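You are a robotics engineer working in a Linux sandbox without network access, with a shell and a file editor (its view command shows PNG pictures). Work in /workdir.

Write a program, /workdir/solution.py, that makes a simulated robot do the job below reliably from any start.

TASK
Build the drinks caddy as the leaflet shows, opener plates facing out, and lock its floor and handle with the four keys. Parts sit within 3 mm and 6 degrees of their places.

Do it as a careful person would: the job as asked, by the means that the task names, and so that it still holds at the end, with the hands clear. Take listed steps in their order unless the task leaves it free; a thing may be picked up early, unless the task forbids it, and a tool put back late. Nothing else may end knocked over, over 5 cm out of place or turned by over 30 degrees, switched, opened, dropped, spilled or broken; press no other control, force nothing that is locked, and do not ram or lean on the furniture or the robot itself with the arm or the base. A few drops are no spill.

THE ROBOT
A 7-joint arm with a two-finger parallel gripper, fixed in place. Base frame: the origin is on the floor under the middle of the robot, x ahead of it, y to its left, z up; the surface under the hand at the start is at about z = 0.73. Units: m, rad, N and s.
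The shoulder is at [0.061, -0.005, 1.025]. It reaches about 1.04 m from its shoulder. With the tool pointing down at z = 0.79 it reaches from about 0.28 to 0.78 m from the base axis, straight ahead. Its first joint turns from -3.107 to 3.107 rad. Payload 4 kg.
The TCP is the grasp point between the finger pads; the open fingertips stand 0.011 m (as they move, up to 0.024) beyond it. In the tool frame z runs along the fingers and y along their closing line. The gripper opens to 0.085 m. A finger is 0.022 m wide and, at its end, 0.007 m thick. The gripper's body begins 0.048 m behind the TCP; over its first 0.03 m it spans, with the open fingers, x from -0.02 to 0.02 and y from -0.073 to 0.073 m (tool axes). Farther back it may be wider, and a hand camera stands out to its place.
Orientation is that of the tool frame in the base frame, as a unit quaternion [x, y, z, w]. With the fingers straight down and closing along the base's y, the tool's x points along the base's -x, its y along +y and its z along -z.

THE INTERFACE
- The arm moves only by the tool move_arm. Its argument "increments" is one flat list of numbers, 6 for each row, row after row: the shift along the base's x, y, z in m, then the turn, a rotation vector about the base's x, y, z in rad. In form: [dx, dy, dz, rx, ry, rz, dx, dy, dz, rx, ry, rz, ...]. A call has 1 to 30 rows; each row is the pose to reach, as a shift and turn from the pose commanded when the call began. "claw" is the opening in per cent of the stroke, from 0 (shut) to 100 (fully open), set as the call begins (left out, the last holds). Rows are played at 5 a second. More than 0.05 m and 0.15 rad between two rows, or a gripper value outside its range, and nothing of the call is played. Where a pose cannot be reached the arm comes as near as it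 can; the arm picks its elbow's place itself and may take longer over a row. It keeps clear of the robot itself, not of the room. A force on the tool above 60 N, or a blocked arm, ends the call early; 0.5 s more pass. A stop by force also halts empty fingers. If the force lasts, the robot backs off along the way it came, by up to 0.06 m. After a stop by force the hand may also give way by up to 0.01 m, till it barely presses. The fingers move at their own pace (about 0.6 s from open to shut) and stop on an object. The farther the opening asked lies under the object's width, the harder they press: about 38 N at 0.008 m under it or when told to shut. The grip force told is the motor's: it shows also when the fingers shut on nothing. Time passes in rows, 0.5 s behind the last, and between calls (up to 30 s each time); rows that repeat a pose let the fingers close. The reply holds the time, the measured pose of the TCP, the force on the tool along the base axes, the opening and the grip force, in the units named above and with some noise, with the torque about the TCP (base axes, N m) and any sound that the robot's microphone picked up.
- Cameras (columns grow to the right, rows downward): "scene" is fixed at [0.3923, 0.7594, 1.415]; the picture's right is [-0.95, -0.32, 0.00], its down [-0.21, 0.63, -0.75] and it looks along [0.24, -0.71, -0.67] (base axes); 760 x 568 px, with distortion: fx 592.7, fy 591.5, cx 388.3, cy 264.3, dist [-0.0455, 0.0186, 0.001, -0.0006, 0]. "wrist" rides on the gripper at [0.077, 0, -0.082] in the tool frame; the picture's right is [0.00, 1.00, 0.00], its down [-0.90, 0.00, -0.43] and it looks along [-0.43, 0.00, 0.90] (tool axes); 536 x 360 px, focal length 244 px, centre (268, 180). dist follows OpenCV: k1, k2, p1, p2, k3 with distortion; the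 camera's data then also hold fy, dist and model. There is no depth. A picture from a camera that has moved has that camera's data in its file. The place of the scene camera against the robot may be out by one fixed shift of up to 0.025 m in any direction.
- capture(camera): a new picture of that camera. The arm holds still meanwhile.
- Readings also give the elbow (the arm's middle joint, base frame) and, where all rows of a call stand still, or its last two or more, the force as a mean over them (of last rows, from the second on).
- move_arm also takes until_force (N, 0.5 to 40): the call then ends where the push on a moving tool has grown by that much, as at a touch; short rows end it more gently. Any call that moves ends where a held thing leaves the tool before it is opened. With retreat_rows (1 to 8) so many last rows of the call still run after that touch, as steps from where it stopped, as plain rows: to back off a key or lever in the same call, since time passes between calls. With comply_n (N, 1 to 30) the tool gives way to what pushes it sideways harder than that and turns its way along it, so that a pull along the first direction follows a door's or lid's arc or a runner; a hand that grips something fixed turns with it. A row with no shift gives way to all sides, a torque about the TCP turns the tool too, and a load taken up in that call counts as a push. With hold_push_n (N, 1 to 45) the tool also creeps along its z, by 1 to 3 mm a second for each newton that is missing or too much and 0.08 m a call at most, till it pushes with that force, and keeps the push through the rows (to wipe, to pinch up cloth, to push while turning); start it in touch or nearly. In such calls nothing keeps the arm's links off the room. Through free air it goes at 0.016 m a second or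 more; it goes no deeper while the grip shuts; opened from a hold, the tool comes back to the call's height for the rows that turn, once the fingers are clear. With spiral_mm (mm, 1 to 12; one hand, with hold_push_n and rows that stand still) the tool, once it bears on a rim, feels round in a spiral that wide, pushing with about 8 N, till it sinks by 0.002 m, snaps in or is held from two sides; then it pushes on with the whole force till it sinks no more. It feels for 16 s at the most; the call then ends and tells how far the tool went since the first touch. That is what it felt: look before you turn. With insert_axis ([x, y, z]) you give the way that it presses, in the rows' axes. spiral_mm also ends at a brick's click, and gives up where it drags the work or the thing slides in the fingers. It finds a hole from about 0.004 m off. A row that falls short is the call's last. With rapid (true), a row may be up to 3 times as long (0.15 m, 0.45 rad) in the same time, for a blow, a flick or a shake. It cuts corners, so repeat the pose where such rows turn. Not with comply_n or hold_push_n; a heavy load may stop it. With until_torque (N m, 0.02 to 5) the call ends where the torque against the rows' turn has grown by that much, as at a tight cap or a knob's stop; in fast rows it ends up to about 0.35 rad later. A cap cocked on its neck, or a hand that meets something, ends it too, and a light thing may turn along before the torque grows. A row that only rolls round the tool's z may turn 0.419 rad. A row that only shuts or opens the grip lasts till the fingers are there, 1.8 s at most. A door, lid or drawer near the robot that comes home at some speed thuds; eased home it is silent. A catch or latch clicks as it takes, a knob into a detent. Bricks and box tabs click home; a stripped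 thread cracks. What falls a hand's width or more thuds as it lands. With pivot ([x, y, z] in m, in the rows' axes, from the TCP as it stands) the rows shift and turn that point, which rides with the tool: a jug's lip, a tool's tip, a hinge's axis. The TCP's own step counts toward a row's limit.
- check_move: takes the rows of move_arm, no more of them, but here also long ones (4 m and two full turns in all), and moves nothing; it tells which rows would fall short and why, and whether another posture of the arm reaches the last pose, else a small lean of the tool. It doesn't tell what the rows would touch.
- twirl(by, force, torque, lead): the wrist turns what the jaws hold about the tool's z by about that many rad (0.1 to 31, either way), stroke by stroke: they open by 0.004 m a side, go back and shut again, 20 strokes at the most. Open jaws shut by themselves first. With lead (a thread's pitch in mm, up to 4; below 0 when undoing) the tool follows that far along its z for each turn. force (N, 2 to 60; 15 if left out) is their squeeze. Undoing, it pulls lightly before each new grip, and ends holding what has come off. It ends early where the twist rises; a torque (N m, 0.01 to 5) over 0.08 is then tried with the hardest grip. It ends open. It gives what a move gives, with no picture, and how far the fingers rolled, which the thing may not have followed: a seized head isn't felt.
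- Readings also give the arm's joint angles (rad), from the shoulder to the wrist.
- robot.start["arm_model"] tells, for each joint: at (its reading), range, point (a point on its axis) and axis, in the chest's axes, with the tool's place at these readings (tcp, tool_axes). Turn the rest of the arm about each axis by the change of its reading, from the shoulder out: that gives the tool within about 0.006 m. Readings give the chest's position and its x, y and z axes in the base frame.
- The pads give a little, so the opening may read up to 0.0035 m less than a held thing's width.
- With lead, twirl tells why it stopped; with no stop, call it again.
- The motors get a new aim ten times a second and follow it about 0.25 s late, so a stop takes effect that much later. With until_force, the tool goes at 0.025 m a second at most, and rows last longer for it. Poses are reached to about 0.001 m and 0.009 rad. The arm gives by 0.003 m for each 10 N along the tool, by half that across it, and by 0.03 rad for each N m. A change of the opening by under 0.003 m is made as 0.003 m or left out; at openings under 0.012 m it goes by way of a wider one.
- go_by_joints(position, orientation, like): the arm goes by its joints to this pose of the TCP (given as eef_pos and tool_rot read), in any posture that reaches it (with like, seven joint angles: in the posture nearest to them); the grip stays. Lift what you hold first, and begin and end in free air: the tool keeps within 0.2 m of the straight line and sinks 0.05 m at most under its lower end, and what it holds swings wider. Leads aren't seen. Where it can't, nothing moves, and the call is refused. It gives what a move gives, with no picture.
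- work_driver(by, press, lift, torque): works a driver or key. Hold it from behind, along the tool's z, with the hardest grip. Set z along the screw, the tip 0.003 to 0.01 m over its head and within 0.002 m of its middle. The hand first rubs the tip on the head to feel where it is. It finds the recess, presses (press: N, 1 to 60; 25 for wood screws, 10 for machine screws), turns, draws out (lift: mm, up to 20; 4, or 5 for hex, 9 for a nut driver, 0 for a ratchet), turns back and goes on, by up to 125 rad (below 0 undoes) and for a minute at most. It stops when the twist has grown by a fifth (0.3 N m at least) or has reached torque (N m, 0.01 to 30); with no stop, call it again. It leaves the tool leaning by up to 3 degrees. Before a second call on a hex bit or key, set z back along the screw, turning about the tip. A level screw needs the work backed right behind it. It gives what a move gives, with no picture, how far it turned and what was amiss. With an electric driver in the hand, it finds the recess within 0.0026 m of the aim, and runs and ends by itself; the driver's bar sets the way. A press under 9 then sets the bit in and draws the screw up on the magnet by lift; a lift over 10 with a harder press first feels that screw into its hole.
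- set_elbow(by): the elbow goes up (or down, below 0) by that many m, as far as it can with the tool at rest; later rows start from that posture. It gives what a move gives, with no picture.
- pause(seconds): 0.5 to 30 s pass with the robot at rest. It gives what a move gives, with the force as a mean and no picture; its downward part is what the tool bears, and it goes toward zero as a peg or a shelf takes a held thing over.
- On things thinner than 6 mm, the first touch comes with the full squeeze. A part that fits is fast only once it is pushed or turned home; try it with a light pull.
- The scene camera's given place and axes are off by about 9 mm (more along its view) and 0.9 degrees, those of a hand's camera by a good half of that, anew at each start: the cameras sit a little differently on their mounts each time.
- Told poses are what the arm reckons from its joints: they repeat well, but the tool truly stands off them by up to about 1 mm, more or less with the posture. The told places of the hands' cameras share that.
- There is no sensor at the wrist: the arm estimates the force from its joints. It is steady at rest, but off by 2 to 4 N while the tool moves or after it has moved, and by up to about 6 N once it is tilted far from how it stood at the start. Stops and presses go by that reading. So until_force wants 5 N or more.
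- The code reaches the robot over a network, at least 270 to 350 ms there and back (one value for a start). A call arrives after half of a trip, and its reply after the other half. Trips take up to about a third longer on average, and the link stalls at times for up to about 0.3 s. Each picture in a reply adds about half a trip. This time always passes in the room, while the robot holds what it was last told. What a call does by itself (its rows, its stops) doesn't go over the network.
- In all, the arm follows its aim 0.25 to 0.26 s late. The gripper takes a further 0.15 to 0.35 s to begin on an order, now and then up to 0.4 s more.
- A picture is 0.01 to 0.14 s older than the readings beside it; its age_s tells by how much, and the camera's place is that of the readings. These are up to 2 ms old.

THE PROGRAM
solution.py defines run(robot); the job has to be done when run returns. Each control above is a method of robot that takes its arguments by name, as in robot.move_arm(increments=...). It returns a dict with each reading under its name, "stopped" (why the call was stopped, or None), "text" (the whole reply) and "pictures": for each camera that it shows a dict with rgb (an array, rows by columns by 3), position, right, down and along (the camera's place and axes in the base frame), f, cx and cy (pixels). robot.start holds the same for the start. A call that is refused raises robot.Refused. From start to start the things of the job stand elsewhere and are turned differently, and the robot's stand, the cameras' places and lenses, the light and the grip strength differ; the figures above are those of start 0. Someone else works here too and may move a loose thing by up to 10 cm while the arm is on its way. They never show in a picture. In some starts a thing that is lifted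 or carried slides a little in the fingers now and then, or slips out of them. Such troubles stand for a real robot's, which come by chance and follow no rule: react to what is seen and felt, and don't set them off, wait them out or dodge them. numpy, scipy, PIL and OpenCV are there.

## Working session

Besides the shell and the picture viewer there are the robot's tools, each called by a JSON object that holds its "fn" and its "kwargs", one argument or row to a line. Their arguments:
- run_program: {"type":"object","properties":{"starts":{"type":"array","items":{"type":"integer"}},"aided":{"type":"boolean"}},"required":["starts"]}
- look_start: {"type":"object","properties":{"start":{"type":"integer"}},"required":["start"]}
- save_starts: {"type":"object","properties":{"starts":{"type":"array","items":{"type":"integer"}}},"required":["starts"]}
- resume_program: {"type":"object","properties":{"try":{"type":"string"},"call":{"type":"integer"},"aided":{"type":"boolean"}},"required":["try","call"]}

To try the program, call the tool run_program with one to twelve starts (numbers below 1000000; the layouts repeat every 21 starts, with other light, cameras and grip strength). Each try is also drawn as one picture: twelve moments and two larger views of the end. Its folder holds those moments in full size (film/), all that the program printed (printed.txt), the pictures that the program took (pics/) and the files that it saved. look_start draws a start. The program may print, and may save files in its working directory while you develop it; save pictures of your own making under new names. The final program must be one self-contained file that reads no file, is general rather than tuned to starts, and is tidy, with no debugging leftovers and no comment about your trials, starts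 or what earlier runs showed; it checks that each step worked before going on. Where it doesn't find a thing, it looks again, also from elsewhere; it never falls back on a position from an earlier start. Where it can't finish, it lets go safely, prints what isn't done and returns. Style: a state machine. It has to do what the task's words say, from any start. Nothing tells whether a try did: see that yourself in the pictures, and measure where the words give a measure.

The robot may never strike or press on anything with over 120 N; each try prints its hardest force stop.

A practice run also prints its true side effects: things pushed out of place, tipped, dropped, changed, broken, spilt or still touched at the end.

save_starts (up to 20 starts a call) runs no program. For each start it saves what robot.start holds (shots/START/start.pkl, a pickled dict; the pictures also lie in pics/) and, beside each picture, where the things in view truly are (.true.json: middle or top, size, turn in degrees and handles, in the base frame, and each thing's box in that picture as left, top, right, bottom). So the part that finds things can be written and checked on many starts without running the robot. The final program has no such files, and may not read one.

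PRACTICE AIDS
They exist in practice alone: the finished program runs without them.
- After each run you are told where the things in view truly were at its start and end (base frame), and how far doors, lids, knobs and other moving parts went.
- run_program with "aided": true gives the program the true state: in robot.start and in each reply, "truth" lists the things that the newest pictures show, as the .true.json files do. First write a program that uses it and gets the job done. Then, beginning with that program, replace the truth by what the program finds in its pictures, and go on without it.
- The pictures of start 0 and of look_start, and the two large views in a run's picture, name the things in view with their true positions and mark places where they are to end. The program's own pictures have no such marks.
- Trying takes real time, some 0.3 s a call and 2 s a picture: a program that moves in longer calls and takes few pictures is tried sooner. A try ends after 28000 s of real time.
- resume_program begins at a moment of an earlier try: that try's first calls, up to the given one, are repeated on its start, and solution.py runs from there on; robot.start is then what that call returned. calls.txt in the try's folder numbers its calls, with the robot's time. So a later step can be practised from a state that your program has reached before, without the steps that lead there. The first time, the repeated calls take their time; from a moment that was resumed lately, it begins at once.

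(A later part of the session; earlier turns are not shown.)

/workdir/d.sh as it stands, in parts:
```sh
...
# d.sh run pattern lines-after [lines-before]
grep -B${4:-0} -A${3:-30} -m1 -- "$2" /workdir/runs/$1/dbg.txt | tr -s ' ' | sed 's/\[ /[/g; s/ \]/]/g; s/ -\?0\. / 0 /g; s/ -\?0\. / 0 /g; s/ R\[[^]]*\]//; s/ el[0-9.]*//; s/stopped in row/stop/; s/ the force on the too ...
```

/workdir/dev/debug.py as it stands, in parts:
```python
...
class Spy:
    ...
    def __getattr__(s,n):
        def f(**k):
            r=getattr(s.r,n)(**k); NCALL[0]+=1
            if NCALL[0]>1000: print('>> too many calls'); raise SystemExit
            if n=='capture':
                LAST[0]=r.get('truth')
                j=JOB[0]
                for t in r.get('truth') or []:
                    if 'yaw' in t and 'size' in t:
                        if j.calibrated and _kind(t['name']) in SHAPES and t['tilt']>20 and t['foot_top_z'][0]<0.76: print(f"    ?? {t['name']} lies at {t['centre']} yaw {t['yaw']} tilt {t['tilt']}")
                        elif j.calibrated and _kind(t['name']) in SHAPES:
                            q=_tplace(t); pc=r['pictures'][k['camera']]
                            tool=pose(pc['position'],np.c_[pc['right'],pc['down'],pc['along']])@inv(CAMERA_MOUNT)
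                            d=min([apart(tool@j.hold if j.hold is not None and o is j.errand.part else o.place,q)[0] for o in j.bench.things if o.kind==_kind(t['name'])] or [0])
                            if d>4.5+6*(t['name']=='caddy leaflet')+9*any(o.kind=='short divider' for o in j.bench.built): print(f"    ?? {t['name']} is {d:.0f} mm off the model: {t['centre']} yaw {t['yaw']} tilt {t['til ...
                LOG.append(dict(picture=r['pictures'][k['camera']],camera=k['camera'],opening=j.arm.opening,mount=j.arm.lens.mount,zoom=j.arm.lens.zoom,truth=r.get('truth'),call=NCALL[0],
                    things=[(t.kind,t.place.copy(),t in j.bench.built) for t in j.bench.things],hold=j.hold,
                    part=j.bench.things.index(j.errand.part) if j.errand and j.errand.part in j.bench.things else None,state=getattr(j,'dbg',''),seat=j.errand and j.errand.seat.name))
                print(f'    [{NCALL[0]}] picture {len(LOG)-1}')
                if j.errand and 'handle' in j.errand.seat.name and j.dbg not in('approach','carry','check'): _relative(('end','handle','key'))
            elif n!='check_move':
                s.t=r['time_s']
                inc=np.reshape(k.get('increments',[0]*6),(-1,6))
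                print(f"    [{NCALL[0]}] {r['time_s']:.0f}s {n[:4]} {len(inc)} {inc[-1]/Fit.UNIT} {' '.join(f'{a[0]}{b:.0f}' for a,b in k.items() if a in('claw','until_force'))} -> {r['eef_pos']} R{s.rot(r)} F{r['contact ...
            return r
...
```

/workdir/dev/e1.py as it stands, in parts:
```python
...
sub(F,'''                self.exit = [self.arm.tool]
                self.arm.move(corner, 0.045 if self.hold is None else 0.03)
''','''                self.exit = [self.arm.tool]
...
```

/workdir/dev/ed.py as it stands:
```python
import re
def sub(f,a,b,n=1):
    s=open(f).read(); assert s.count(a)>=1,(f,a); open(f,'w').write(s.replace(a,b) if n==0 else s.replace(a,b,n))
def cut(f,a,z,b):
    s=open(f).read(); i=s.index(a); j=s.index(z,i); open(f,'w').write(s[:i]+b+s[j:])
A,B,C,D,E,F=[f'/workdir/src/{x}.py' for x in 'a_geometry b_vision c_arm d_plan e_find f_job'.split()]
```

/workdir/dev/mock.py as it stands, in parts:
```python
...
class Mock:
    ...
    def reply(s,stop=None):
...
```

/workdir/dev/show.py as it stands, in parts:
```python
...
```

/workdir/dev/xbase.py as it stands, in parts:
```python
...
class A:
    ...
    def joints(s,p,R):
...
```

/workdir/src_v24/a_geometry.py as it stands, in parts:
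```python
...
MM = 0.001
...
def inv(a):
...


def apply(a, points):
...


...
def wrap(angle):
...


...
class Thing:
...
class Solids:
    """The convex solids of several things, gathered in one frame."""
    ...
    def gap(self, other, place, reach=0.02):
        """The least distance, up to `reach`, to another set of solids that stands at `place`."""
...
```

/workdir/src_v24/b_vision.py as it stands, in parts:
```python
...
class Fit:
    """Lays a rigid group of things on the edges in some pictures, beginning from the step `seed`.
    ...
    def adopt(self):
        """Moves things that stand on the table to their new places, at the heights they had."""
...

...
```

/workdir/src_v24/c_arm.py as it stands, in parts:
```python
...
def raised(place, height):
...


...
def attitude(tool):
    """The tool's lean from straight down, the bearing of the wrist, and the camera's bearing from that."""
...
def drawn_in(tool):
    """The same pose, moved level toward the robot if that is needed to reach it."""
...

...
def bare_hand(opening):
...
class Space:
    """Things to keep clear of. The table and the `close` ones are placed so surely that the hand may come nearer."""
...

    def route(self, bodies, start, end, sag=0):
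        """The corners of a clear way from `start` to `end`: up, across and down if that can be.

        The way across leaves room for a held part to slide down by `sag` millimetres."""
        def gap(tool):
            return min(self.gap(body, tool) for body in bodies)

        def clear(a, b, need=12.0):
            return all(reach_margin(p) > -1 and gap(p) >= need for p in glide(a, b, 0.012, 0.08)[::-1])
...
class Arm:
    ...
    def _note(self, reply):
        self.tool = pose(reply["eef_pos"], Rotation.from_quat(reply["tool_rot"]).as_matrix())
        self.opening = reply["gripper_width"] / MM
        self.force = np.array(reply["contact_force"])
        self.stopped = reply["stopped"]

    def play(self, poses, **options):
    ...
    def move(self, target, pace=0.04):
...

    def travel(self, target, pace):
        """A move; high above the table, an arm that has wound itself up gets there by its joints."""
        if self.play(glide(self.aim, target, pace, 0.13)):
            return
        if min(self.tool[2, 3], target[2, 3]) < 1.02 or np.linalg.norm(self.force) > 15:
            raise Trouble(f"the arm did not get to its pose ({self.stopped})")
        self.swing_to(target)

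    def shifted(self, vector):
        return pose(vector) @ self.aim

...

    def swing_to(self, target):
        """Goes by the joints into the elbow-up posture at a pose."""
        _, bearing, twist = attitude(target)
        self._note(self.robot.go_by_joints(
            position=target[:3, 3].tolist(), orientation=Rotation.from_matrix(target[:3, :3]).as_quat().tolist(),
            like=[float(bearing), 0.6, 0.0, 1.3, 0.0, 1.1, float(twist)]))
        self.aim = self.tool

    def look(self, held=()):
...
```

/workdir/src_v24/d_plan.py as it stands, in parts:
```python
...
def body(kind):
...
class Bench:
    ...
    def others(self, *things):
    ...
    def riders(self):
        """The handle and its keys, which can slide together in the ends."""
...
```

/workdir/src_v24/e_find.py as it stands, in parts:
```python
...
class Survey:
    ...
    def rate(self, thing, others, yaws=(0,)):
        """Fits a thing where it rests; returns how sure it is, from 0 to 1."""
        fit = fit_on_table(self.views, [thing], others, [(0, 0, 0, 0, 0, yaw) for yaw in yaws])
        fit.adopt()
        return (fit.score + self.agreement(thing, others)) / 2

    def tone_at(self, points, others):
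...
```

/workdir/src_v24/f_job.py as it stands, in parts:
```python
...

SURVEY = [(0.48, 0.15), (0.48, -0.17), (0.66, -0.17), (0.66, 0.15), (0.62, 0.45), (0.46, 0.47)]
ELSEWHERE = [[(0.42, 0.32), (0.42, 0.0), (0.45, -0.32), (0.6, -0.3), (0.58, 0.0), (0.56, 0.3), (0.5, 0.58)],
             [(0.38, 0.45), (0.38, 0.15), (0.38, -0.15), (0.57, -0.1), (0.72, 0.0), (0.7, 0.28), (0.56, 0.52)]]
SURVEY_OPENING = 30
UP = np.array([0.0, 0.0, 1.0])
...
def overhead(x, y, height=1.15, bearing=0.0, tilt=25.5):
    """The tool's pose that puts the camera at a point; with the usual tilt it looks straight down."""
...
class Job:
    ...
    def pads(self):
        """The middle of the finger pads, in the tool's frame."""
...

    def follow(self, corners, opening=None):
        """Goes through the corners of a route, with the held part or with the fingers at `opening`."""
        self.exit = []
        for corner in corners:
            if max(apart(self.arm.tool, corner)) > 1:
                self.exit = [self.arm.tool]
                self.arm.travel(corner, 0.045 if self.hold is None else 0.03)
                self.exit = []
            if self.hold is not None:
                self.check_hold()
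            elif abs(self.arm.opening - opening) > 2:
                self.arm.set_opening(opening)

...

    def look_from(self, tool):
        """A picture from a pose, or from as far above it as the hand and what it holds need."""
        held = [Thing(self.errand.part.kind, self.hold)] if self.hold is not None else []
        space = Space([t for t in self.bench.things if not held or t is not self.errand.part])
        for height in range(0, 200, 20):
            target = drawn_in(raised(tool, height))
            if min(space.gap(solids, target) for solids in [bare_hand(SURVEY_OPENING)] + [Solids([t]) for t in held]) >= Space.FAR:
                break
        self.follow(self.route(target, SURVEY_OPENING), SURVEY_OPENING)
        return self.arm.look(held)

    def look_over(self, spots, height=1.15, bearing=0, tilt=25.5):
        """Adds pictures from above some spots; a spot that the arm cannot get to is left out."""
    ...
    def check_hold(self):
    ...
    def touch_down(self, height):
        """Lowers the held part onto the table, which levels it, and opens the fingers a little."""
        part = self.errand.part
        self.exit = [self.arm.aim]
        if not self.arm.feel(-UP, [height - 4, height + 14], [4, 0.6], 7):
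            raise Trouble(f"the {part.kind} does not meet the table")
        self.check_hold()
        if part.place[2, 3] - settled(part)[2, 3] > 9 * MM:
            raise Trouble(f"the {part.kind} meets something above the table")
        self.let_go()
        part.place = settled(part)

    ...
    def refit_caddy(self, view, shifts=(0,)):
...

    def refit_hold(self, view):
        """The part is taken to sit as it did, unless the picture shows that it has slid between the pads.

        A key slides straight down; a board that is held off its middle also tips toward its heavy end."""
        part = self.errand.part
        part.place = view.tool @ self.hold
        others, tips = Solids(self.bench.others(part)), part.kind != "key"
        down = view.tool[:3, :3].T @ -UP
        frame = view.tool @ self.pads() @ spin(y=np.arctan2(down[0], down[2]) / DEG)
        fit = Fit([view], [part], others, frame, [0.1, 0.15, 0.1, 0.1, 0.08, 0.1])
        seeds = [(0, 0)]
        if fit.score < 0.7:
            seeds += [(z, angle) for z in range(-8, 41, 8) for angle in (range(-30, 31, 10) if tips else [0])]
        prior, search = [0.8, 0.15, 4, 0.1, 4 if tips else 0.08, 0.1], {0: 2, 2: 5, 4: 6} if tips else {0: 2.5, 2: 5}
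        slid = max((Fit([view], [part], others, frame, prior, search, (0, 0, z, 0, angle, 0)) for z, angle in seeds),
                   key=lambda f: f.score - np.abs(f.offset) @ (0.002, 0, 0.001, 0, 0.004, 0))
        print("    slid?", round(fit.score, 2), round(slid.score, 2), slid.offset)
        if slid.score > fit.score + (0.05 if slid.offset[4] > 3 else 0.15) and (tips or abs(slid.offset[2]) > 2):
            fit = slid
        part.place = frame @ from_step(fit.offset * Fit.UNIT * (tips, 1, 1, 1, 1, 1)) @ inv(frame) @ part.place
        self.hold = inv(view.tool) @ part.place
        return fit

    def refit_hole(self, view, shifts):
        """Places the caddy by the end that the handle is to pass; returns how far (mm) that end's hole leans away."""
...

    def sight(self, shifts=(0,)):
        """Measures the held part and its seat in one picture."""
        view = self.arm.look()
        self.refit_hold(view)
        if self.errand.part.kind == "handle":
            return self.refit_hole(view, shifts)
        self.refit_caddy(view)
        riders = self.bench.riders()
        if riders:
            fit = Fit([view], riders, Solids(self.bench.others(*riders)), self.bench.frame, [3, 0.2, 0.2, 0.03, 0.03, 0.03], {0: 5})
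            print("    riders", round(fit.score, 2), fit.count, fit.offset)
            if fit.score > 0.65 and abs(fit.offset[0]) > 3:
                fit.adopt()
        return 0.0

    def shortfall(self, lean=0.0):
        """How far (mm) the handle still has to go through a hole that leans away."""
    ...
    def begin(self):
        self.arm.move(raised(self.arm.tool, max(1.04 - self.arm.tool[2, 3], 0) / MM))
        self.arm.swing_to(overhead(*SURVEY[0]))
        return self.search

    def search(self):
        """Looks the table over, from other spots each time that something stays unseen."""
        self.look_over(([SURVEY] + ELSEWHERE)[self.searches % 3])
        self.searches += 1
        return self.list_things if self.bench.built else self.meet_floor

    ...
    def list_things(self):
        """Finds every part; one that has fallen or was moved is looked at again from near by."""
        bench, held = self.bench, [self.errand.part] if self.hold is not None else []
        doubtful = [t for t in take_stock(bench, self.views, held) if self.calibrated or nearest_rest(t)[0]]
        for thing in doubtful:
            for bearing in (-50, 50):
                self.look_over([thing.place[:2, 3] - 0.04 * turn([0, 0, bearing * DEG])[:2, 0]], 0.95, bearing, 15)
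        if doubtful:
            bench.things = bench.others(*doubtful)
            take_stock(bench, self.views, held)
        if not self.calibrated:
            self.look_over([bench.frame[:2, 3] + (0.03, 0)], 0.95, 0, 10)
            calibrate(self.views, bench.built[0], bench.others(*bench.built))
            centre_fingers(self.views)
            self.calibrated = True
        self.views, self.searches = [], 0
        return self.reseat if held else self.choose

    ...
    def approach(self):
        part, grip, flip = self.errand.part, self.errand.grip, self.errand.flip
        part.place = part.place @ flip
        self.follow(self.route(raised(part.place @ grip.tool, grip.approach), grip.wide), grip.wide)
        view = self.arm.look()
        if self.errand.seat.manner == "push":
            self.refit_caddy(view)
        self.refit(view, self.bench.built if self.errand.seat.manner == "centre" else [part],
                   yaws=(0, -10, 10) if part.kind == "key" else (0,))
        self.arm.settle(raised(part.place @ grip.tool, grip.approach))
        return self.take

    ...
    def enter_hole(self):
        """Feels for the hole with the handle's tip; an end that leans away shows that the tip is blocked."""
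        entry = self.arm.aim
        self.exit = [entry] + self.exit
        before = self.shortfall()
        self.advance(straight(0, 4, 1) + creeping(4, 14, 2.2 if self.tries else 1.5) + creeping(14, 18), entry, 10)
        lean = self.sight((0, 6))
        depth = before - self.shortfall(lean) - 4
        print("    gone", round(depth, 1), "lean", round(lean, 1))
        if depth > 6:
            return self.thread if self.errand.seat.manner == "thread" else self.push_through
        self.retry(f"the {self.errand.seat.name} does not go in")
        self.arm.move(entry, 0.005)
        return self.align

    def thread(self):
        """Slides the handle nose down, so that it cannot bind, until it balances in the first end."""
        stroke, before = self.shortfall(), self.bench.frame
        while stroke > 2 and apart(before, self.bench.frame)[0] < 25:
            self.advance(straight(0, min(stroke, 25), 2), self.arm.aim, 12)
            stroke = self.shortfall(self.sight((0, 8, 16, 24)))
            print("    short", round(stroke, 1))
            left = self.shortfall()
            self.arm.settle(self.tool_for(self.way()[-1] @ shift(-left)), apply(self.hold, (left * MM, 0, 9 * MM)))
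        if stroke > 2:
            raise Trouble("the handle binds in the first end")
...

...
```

```bash
cd /workdir/dev; cat > e10.py <<'E'
from ed import *
# ---- posture
sub(C,'''        self.stopped = reply["stopped"]
''','''        self.joints, self.stopped = reply["joint angles"], reply["stopped"]
''')
cut(C,'    def travel(self','    def shifted(','')
sub(C,'''    def swing_to(self''','''    def is_wound(self):
        """Whether the first joint points so far from the wrist that it may run into its stop."""
        return abs(wrap(self.joints[0] - attitude(self.tool)[1])) > 1.4

    def raise_elbow(self):
        self._note(self.robot.set_elbow(by=0.4))

    def swing_to(self''')
sub(F,'self.arm.travel(corner','self.arm.move(corner')
cut(F,'SURVEY = [','SURVEY_OPENING','''# Tours of the camera: its spots over the table, and the tool's tilt.
TOURS = [([(0.66, -0.17), (0.48, -0.17), (0.66, 0.15), (0.48, 0.15), (0.46, 0.47), (0.62, 0.45)], 25.5),
         ([(0.55, 0.58), (0.53, 0.32), (0.55, 0.0), (0.55, -0.32), (0.7, -0.25), (0.68, 0.0), (0.64, 0.3)], 0),
         ([(0.62, -0.3), (0.58, -0.05), (0.73, 0.0), (0.7, 0.28), (0.56, 0.28), (0.5, 0.58)], 25.5)]
UPRIGHT_ARM = (0.48, 0.15)
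''')
sub(F,'''    def look_from(self, tool):
        """A picture from a pose, or from as far above it as the hand and what it holds need."""
        held = [Thing(self.errand.part.kind, self.hold)] if self.hold is not None else []
        space = Space([t for t in self.bench.things if not held or t is not self.errand.part])
        for height in range(0, 200, 20):
            target = drawn_in(raised(tool, height))
            if min(space.gap(solids, target) for solids in [bare_hand(SURVEY_OPENING)] + [Solids([t]) for t in held]) >= Space.FAR:
                break
        self.follow(self.route(target, SURVEY_OPENING), SURVEY_OPENING)
        return self.arm.look(held)
''','''    def hover(self, tool):
        """Goes to a pose, or as far above it as the hand and what it holds need."""
        space, bodies = Space(self.bench.others(*self.held())), self.bodies(SURVEY_OPENING)
        for height in range(0, 200, 20):
            target = drawn_in(raised(tool, height))
            if min(space.gap(solids, target) for solids in bodies) >= Space.FAR:
                break
        self.follow(self.route(target, SURVEY_OPENING), SURVEY_OPENING)

    def unwind(self):
        """Sets a wound-up arm right; that is a short way where its upper arm stands upright."""
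        if self.arm.is_wound():
            self.hover(overhead(*UPRIGHT_ARM))
            self.arm.raise_elbow()
            with suppress(self.arm.robot.Refused):
                self.arm.swing_to(self.arm.aim)

    def look_from(self, tool):
        self.unwind()
        self.hover(tool)
        return self.arm.look([Thing(t.kind, self.hold) for t in self.held()])
''')
cut(F,'    def route(self','    def follow(','''    def held(self):
        return [self.errand.part] if self.hold is not None else []

    def bodies(self, opening):
        """The hand, at `opening` if it is empty, and what it holds."""
        hand = bare_hand(round(self.arm.opening if self.held() else opening))
        return [hand] + [Solids([Thing(t.kind, self.hold)]) for t in self.held()]

    def route(self, target, opening=None):
        held = self.held()
        space = Space(self.bench.others(*held), [t for t in self.bench.built if t not in held])
        return space.route(self.bodies(opening), self.arm.tool, target, sum(40 if t.kind == "end" else 25 for t in held))

''')
sub(F,'self.arm.swing_to(overhead(*SURVEY[0]))','self.arm.swing_to(overhead(*TOURS[0][0][0]))')
sub(F,'''        self.look_over(([SURVEY] + ELSEWHERE)[self.searches % 3])
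''','''        spots, tilt = TOURS[self.searches % len(TOURS)]
        self.look_over(spots, tilt=tilt)
''')
sub(F,'''bench, held = self.bench, [self.errand.part] if self.hold is not None else []''','''bench, held = self.bench, self.held()''')
sub(F,'''        part.place = part.place @ flip
        self.follow(''','''        part.place = part.place @ flip
        self.unwind()
        self.follow(''')
sub(F,'''        if self.errand.seat.manner == "push":
            self.refit_caddy(view)
''','''        if self.errand.seat.manner == "push":
            with suppress(Trouble):
                self.refit_caddy(view)
''')
# ---- hold
sub(F,'''        slid = max((Fit([view], [part], others, frame, prior, search, (0, 0, z, 0, angle, 0)) for z, angle in seeds),
                   key=lambda f: f.score - np.abs(f.offset) @ (0.002, 0, 0.001, 0, 0.004, 0))
''','''        fits = [Fit([view], [part], others, frame, prior, search, (0, 0, z, 0, angle, 0)) for z, angle in seeds]
        slid = max([fit] + [f for f in fits if self.between_pads(inv(view.tool) @ f.move @ part.place)],
                   key=lambda f: f.score - np.abs(f.offset) @ (0.002, 0, 0.001, 0, 0.004, 0))
''')
sub(F,'''    def refit_hold(self''','''    def between_pads(self, hold):
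        """Whether the pads would still have the part, if it sat so in the hand."""
        points = apply(inv(self.pads()) @ hold, body(self.errand.part.kind).cloud) / MM
        return ((np.abs(points[:, 0]) < 13) & (points[:, 2] < 8)).any()

    def refit_hold(self''')
cut(F,'    def sight(self','        riders = self.bench.riders()','''    def sight_hole(self, shifts=(0,)):
        """Measures the caddy while the handle is in it, where the handle keeps its place in the fingers."""
        view = self.arm.look()
        self.check_hold()
        return self.refit_hole(view, shifts)

    def sight(self):
        """Measures the held part and its seat in one picture."""
        if self.errand.seat.manner == "push":
            return self.sight_hole()
        view = self.arm.look()
        self.refit_hold(view)
        if self.errand.part.kind == "handle":
            return self.refit_hole(view, (0,))
        self.refit_caddy(view)
''')
sub(F,'''                fit.adopt()
        return 0.0
''','''                fit.adopt()
''')
sub(F,'lean = self.sight((0, 6))','lean = self.sight_hole((0, 6, 12))')
sub(F,'self.shortfall(self.sight((0, 8, 16, 24)))','self.shortfall(self.sight_hole((0, 8, 16, 24)))')
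sub(F,'''        self.arm.move(entry, 0.005)
        return self.align
''','''        self.arm.move(entry, 0.005)
        return self.reseat if self.errand.seat.manner == "thread" and self.tries == 3 else self.align
''')
sub(F,'[height - 4, height + 14]','[height - 4, height + 44]')
E
python e10.py; cd ..; sed -i "s/ el{r\['elbow'\]\[2\]:.2f}/ el{r['elbow'][2]:.2f} q{np.round(r['joint angles'][:3],1)}/" dev/debug.py; sed -i 's/s\/ el\[0-9.\]\*\/\//s\/ el[0-9.]* q\\[[^]]*\\]\/\/; s\/ el[0-9.]*\/\//' d.sh; cat d.sh; grep -n "SURVEY\b\|ELSEWHERE" dev/*.py src/*.py | cut -c1-140; cat dev/mock.py | head -80; cat dev/resume.py
```

```text
#!/bin/bash
# d.sh run pattern lines-after [lines-before]
grep -B${4:-0} -A${3:-30} -m1 -- "$2" /workdir/runs/$1/dbg.txt | tr -s ' ' | sed 's/\[ /[/g; s/ \]/]/g; s/ -\?0\. / 0 /g; s/ -\?0\. / 0 /g; s/ R\[[^]]*\]//; s/ el[0-9.]* q\[[^]]*\]//; s/ el[0-9.]*//; s/stopped in row/stop/; s/ the force on the tool.*/ force/; s/ move / m/; s/^ //' | ( [ -n "$T" ] && cat || sed 's/ T\[[^]]*\]//' ) | sed -E 's/([0-9]\.[0-9])[0-9]( |\])/\1\2/g' | cut -c1-${W:-170}
dev/e10.py:16:cut(F,'SURVEY = [','SURVEY_OPENING','''# Tours of the camera: its spots over the table, and the tool's tilt.
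dev/e10.py:68:sub(F,'self.arm.swing_to(overhead(*SURVEY[0]))','self.arm.swing_to(overhead(*TOURS[0][0][0]))')
dev/e10.py:69:sub(F,'''        self.look_over(([SURVEY] + ELSEWHERE)[self.searches % 3])
dev/e7.py:196:cut(F,'SURVEY = [','SURVEY_OPENING','''SURVEY = [(0.48, 0.15), (0.48, -0.17), (0.66, -0.17), (0.66, 0.15), (0.62, 0.45), (0.46
dev/e7.py:197:ELSEWHERE = [[(0.42, 0.32), (0.42, 0.0), (0.45, -0.32), (0.6, -0.3), (0.58, 0.0), (0.56, 0.3), (0.5, 0.58)],
dev/e7.py:227:        self.arm.swing_to(overhead(*SURVEY[0]))
dev/e7.py:232:        self.look_over(([SURVEY] + ELSEWHERE)[self.searches % 3])
dev/x_elbow.py:12:    a.move(raised(a.tool, max(1.04 - a.tool[2, 3], 0) / MM)); a.swing_to(overhead(*SURVEY[0]))
dev/x_elbow.py:17:        tour(SURVEY[:1])
dev/x_elbow.py:19:        try: a.swing_to(overhead(*SURVEY[0])); print(' swing',d(),q(),last[0]['time_s'])
dev/x_elbow.py:21:    tour(SURVEY); tour(SURVEY)
dev/x_elbow.py:24:        print('wind'); tour(ELSEWHERE[1][:5] if e else ELSEWHERE[1][:5]); unwind(e)
"""crude offline stand-in: kinematic arm, flat-shaded renderer, parts stick to the hand"""
import sys,os,pickle,numpy as np,cv2
from scipy.spatial import HalfspaceIntersection, ConvexHull
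import lib
from lib import *
COL={'floor':(235,195,140),'end':(150,105,55),'side':(225,185,125),'cross divider':(95,40,35),'short divider':(235,205,150),'handle':(235,210,160),'key':(90,60,50),'rack':(110,90,75),'key block':(120,100,85),'leaflet':(255,250,240),'hand':(35,35,35)}
def render(cam,things,f=244.1,S=1):
    W,H=536,360; im=np.zeros((H,W,3),np.float32); im[:]=(125,130,135); Z=np.full((H,W),9.,np.float32)
    for t in things:
        M=inv(cam)@t.place; sols=t.shape.solids[:9] if t.kind=='hand' else t.shape.solids
        for planes,pts in sols:
            P=apply(M,pts); 
            if P[:,2].max()<0.01: continue
            u=P[:,:2]/np.maximum(P[:,2:],0.005)*f+(268,180)
            x0,y0=np.clip(np.floor(u.min(0)),0,(W,H)).astype(int); x1,y1=np.clip(np.ceil(u.max(0))+1,0,(W,H)).astype(int)
            if x1<=x0 or y1<=y0: continue
            n=planes[:,:3]@M[:3,:3].T; d=planes[:,3]+n@M[:3,3]
            X,Y=np.meshgrid((np.arange(x0,x1)-268)/f,(np.arange(y0,y1)-180)/f); R=np.stack([X,Y,np.ones_like(X)],-1).astype(np.float32)
            k=R@n.T.astype(np.float32); k[np.abs(k)<1e-9]=1e-9; tt=d.astype(np.float32)/k
            en=np.where(k<0,tt,0); i=en.argmax(-1); en=en.max(-1); le=np.where(k>0,tt,9).min(-1)
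            m=(en<le)&(en>0)&(en<Z[y0:y1,x0:x1]); nw=planes[:,:3]@t.place[:3,:3].T
            sh=(0.62+0.38*nw[:,2]+0.13*nw[:,0]+0.07*nw[:,1])[i]
            if t.kind in('floor','handle','key block'):
                L=apply(inv(M),R*en[...,None])/MM
                for hx in ((-92.5,92.5) if t.kind!='key block' else (-66,-22,22,66)): sh=np.where((abs(L[...,0]-hx)<6.1)&(abs(L[...,1])<6.1),0.15,sh)
            Z[y0:y1,x0:x1][m]=en[m]; im[y0:y1,x0:x1][m]=sh[m][:,None]*COL[t.kind]
    return np.clip(cv2.GaussianBlur(im,(0,0),0.8)+np.random.randn(H,W,3)*1.5,0,255).astype(np.uint8)
class Mock:
    class Refused(Exception): pass
    def __init__(s,start,events=None):
        V,s.T=load(survey_logs()[start]); s.tool=pose((0.5,0.1,1.02),DOWN); s.w=85.2; s.held=None; s.t=0; s.events=events or (lambda m,n:None); s.n=0
        s.start=s.reply(); s.start['truth']=s.truth(); s.worst=99
    def truth(s):
        nm={'floor':'caddy floor'}; out=[]
        for t in s.T:
            p=t.place@shift(96.5)@spin(z=-90) if t.kind=='leaflet' else t.place
            out.append(dict(name=nm.get(t.kind,t.kind),centre=p[:3,3].round(4).tolist(),yaw=heading(p)/DEG,size=0,tilt=round(np.degrees(np.arccos(min(p[2,2],1)))),foot_top_z=[p[2,3],0]))
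        return out
    def reply(s,stop=None):
        s.t+=1.5; s.n+=1; s.events(s,s.n)
        return dict(stopped=stop,text='',time_s=s.t,eef_pos=s.tool[:3,3].round(4).tolist(),tool_rot=Rotation.from_matrix(s.tool[:3,:3]).as_quat().round(3).tolist(),contact_force=[0,0,0],ft_torque=[0,0,0],gripper_width=s.w/1000,gripper_force=0,elbow=[0,0,1.4],pictures={})
    def go_by_joints(s,position,orientation,like): s.tool=pose(position,Rotation.from_quat(orientation).as_matrix()); return s.reply()
    def pause(s,seconds): return s.reply()
    def grip(s,w):
        if s.held and w>s.w:
            p=s.held.place
            if s.held.kind=='short divider' and 0.78<p[2,3]<0.8: p[2,3]=0.778
            if apart(p,settled(s.held))[0]<3: s.held.place=settled(s.held)
            fl=[t for t in s.T if t.kind=='floor'][0]
            for st in leaflet_steps():
                for se in st:
                    for f in (np.eye(4),HALF_TURN):
                        for f2 in (np.eye(4),HALF_TURN):
                            h=fl.place@f@se.home@f2
                            if se.kind==s.held.kind and max(apart(h,s.held.place))<(1.5 if se.kind=='handle' else 7): s.held.place=h
            s.held=None
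        if w<s.w and not s.held:
            for t in s.T:
                ys=np.arange(-s.w/2,s.w/2,0.1); inside=np.zeros(len(ys),bool)
                for dx in (-8,0,8):
                  for dz in (3,9):
                    P=apply(s.tool,np.c_[ys*0+dx,ys,ys*0+finger_swing(s.w)[1]-dz]*MM)
                    for pl in Solids([t]).planes: inside|=((P@pl[:,:3].T-pl[:,3]).max(1)<0)
                if inside.any() and np.ptp(ys[inside])>w:
                    t.place=pose(-s.tool[:3,1]*(ys[inside].max()+ys[inside].min())/2*MM)@t.place
                    H=inv(s.tool)@t.place; a=H[:3,np.abs(H[1,:3]).argmax()]; a=a*np.sign(a[1]); c=shift(z=finger_swing(s.w)[1]-6)
                    H=c@pose(rotation=turn(np.cross(a,[0,1,0])))@inv(c)@H; t.place=s.tool@H
                    s.held=t; s.H=H; s.w=min((6,8,11,18,26,28,48,50,72),key=lambda x:abs(x-np.ptp(ys[inside])+0.7)); return
        if not s.held: s.w=w
    def move_arm(s,increments,claw=None,until_force=None,**k):
        R=np.reshape(increments,(-1,6)); assert 1<=len(R)<=30
        d=np.diff(np.vstack([np.zeros(6),R]),axis=0)
        if np.linalg.norm(d[:,:3],axis=1).max()>0.05: raise s.Refused('long row')
        if claw is not None: s.grip(claw*0.852)
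        t0=s.tool; other=Solids([t for t in s.T if t is not s.held]+[TABLE_TOP])
        for r in R:
            new=stepped(t0,r)
            if reach_margin(new)<-3: print('MOCK out of reach',s.n,reach_margin(new))
            g=other.gap(bare_hand(round(s.w)),new)/MM
            if g<0 and not until_force: print('MOCK hand hits',s.n,round(g,1))
def _resume(self):
    """resume just after a check or leave picture"""
    JOB[0]=self; R=RESUME; b=self.bench
    LOG.extend([dict(picture=dict(rgb=np.zeros((2,2,3),np.uint8)))]*9)
    b.things=[Thing(k,np.array(p)) for k,p,_ in R['things']]
    b.built=[t for t,x in zip(b.things,R['things']) if x[2]]
    b.ground=Ground()
    self.arm.lens.mount=np.array(R['mount']); self.arm.lens.zoom=R['zoom']
    if R['state']=='check':
        if b.things[R['part']] not in b.built: b.built.append(b.things[R['part']])
        while b.steps.pop(0)[0].name!=R['seat']: pass
    return self.choose
Job.survey=_resume
```

```bash
cd /workdir/dev; cat lib.py; cat r1.py; sed -n 80,140p mock.py; grep -n "picture\|list_things\|^  search" ../runs/024_start147/dbg.txt | sed -n 43,62p | tr -s ' ' | tr '\n' ';'; grep -n "picture\|list_things\|^  search" ../runs/024_start148/dbg.txt | sed -n 17,45p | tr -s ' ' | tr '\n' ';'
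```

```text
import glob,pickle,time,sys
for f in sorted(glob.glob('/workdir/src/*.py')): exec(compile(open(f).read(),f,'exec'))
np.set_printoptions(precision=2,suppress=True,linewidth=200)
TABLE_TOP = Thing("table", on_table(0.6, 0, 0), Shape().solid(2, rectangle(-600, 600, -1200, 1200), -90, 0, 3000))
def survey_logs():
    out={}
    for d in glob.glob('/workdir/runs/00[678]_start*')+glob.glob('/workdir/runs/*_svy*'):
        out[int(d.split('start')[1])]=d
    return dict(sorted(out.items()))
def load(d):
    L=pickle.load(open(d+'/log.pkl','rb'))
    T={}
    for x in L:
        for t in x.get('truth') or []:
            if 'yaw' in t and 'size' in t: T[(t['name'],tuple(t['centre']))]=t
    things=[]
    for t in T.values():
        k=t['name'].replace('caddy ','').replace('tusk ','').replace('end rack','rack').replace('board rack','rack')
        if k not in SHAPES: continue
        p=on_table(*t['centre'][:2],t['yaw']*DEG); p[2,3]=t['foot_top_z'][0]
        if t['name']=='end rack': p=p@spin(z=180)
        if k=='leaflet': p=p@spin(z=90)@shift(-96.5)
        things.append(Thing(k,p))
    ln=Lens(); V=[View(x['pictures']['wrist'],x['gripper_width']*1000,ln) for x in L[1:] if 'wrist' in x['pictures']]
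    return V,things
def draw(view,things,others=(),sc=2,box=None):
    im=cv2.resize(view.rgb,None,fx=sc,fy=sc,interpolation=cv2.INTER_CUBIC).clip(0,255); im=((im/255)**0.8*255).astype(np.uint8)
    for t in things:
        g=Samples(view,[t],Solids([o for o in list(things)+list(others) if o is not t and o.kind!='hand']),3)
        if not g.count: continue
        ok=g.match(np.zeros(g.count),0.8)[1]>0.2
        for u,o in zip(g.pixels,ok): cv2.circle(im,tuple(np.rint(((u+0.5)*sc-0.5)*16).astype(int).tolist()),14,(0,255,0) if o else (255,0,255),-1,cv2.LINE_AA,4)
    if box: im=im[box[1]*sc:box[3]*sc,box[0]*sc:box[2]*sc]
    return im
def sheet(ims,W=2150,name='/workdir/pics/a.png'):
    x=y=h=0; pl=[]
    for im in ims:
        if x+im.shape[1]>W: x=0;y+=h+2;h=0
        pl.append((x,y)); x+=im.shape[1]+2; h=max(h,im.shape[0])
    M=np.zeros((y+h,max(a+im.shape[1] for (a,b),im in zip(pl,ims)),3),np.uint8)
    for (a,b),im in zip(pl,ims): M[b:b+im.shape[0],a:a+im.shape[1]]=im
    cv2.imwrite(name,M[...,::-1])
def _kind(n): return n.replace('caddy ','').replace('tusk ','').replace('end rack','rack').replace('board rack','rack')
def _tplace(t):
    k=_kind(t['name']); p=on_table(*t['centre'][:2],t['yaw']*DEG); p[2,3]=t['foot_top_z'][0]
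    if t['name']=='end rack': p=p@spin(z=180)
    if k=='leaflet': p=p@spin(z=90)@shift(-96.5)
    return p
def cache_surveys():
    out={}
    for f in sorted(glob.glob('/workdir/runs/0*/log.pkl')):
        d=f.split('/')[-2]; st=int(d.split('start')[1])
        try: L=pickle.load(open(f,'rb'))
        except Exception: continue
        if len(L)<9 or 'picture' not in L[0] or L[7].get('state')!='survey': continue
        T={}
        for x in L[:9]:
            for t in x.get('truth') or []:
                if 'yaw' in t and 'size' in t: T[(t['name'],tuple(t['centre']))]=t
        if not T: continue
        out[st]=dict(pics=[(x['picture'],x['opening']) for x in L[:9]],truth=list(T.values()),mount=L[8]['mount'],zoom=L[8].get('zoom',1.0),run=d)
    pickle.dump(out,open('/workdir/dev/surveys.pkl','wb')); return out
def view_of(pic,op,ln):
    rgb=pic['rgb']; return View(dict(pic,rgb=cv2.imdecode(rgb,1) if rgb.ndim<3 else rgb),op,ln)
def survey(st,cal=False,_c={}):
    if not _c: _c.update(pickle.load(open('/workdir/dev/surveys.pkl','rb')))
    if st is None: return sorted(_c)
    s=_c[st]; ln=Lens()
    if cal: ln.mount,ln.zoom=s['mount'],s['zoom']
    return [view_of(p,o,ln) for p,o in s['pics']],[Thing(_kind(t['name']),_tplace(t)) for t in s['truth'] if _kind(t['name']) in SHAPES]

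def stub_ground(T):
    p=Solids([t for t in T if t.kind!='leaflet']).cloud[:,:2]
    return Ground(np.ones(CELLS,np.uint8),p.min(0),np.vstack([p]+[t.place[:2,3] for t in T if t.kind=='leaflet']).max(0))
def layouts(_c={}):
    """layout -> (things, ground) from true places and the real ground map"""
    import os
    f='/workdir/dev/layouts.pkl'
    if not os.path.exists(f):
        out={}
        for lay in range(21):
            S=[s for s in survey(None) if s%21==lay]
            if S: V,T=survey(S[-1],True)
            elif lay in survey_logs(): V,T=load(survey_logs()[lay])
            else: continue
            g=Survey(V[:8]).ground(T); out[lay]=([(t.kind,t.place) for t in T],g.cells,g.low,g.high); print(lay,len(T))
        pickle.dump(out,open(f,'wb'))
    return {k:([Thing(*t) for t in v[0]],Ground(*v[1:])) for k,v in pickle.load(open(f,'rb')).items()}
from show import *
from multiprocessing import Pool
def groups(L):
    i=9
    while i<len(L):
        if L[i]['state']=='search':
            j=i
            while j<len(L) and L[j]['state']=='search' : j+=1
            yield i,j; i=j
            while i<len(L) and L[i]['state'] in('search','list_things'): i+=1
        else: i+=1
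def one(d):
    cv2.setNumThreads(1); L=entries(d); out=''
    for i,j in groups(L):
        j=min(j,i+6); x=L[i]; T=things_of(x,'things'); built=[t for t,q in zip(T,x['things']) if q[2]]
        held=[T[x['part']]] if x['hold'] is not None else []
        V=[]
        for y in L[i:j]:
            ln=Lens(); ln.mount=y['mount']; ln.zoom=y['zoom']; V.append(View(y['picture'],y['opening'],ln,[Thing(t.kind,x['hold']) for t in held]))
        S=Survey(V,[t for t in T if t not in held]); out+=f"{d.split('/')[-2][-3:]} {i}-{j}:"
        for t in T:
            if t in built+held: continue
            o=[q for q in T if q is not t and q not in held]
            f=fit_on_table(V,[t],o); out+=f" {t.kind[:5]} {f.score:.2f}/{f.count}/{S.agreement(f.moved()[0],o):.2f}"
        out+='\n'
    return out
if __name__=='__main__':
    print(''.join(Pool(2).map(one,sorted(glob.glob('/workdir/runs/023*/log.pkl')),1)).replace('0.','.'))
            if g<0 and not until_force: print('MOCK hand hits',s.n,round(g,1))
            if s.held:
                p=new@s.H; low=min(q[:,2].min() for q in Solids([Thing(s.held.kind,p)]).points)
                if low<TABLE-1e-5 and until_force and r[2]<-1e-3:
                    s.tool=raised(new,(TABLE-low)/MM); s.held.place=s.tool@s.H; return s.reply('force')
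                fl=[t for t in s.T if t.kind=='floor'][0]; q=(inv(fl.place)@p)[:3,3]/MM
                home={'key':2 if q[2]<100 else 168.3,'side':24,'cross divider':48}.get(s.held.kind)
                if home and until_force and r[2]<-1e-3 and abs(q[0])<100 and abs(q[1])<80 and q[2]<home:
                    s.tool=raised(new,home-q[2]); s.held.place=s.tool@s.H; return s.reply('force')
                s.held.place=p
            s.tool=new
        return s.reply()
    def capture(s,camera):
        cam=s.tool@CAMERA_MOUNT; s.n+=1
        rgb=render(cam@from_step(np.array([2,-3,4,.2,-.3,.2])*Fit.UNIT),s.T+[Thing('hand',s.tool,hand_shape(s.w))])
        return dict(truth=s.truth(),pictures={'wrist':dict(rgb=rgb,position=cam[:3,3],right=cam[:3,0],down=cam[:3,1],along=cam[:3,2],f=244.1,cx=268,cy=180)})
def play(start,events=None):
    d=f'/workdir/runs/mock{start}'; os.makedirs(d,exist_ok=True); os.chdir(d)
    g={}; exec(compile(open('/workdir/solution.py').read(),'solution.py','exec'),g); m=Mock(start,events); g['run'](m); return m
if __name__=='__main__':
    for a in sys.argv[1:]: t0=time.time(); m=play(int(a)); print('mock',a,m.n,'calls',round(time.time()-t0),'s')
335: [176] picture 40;344: [181] picture 41;359: search;363: [193] picture 42;366: [196] picture 43;369: [199] picture 44;371: [201] picture 45;374: [204] picture 46;376: [206] picture 47;377: list_things;385: [209] picture 48;387: [211] picture 49;400: [215] picture 50;403: search;407: [219] picture 51;409: [221] picture 52;412: [224] picture 53;414: [226] picture 54;417: [229] picture 55;419: [231] picture 56;115: [49] picture 14;124: [54] picture 15;138: search;142: [65] picture 16;145: [68] picture 17;148: [71] picture 18;150: [73] picture 19;153: [76] picture 20;156: [79] picture 21;157: list_things;174:!!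 trouble in list_things : the end is not to be seen;176: search;178: [81] picture 22;180: [83] picture 23;183: [86] picture 24;185: [88] picture 25;187: [90] picture 26;189: [92] picture 27;192: [95] picture 28;193: list_things;204:!! trouble in list_things : the end is not to be seen;206: search;209: [98] picture 29;211: [100] picture 30;213: [102] picture 31;216: [105] picture 32;218: [107] picture 33;222: [111] picture 34;224: [113] picture 35;
```

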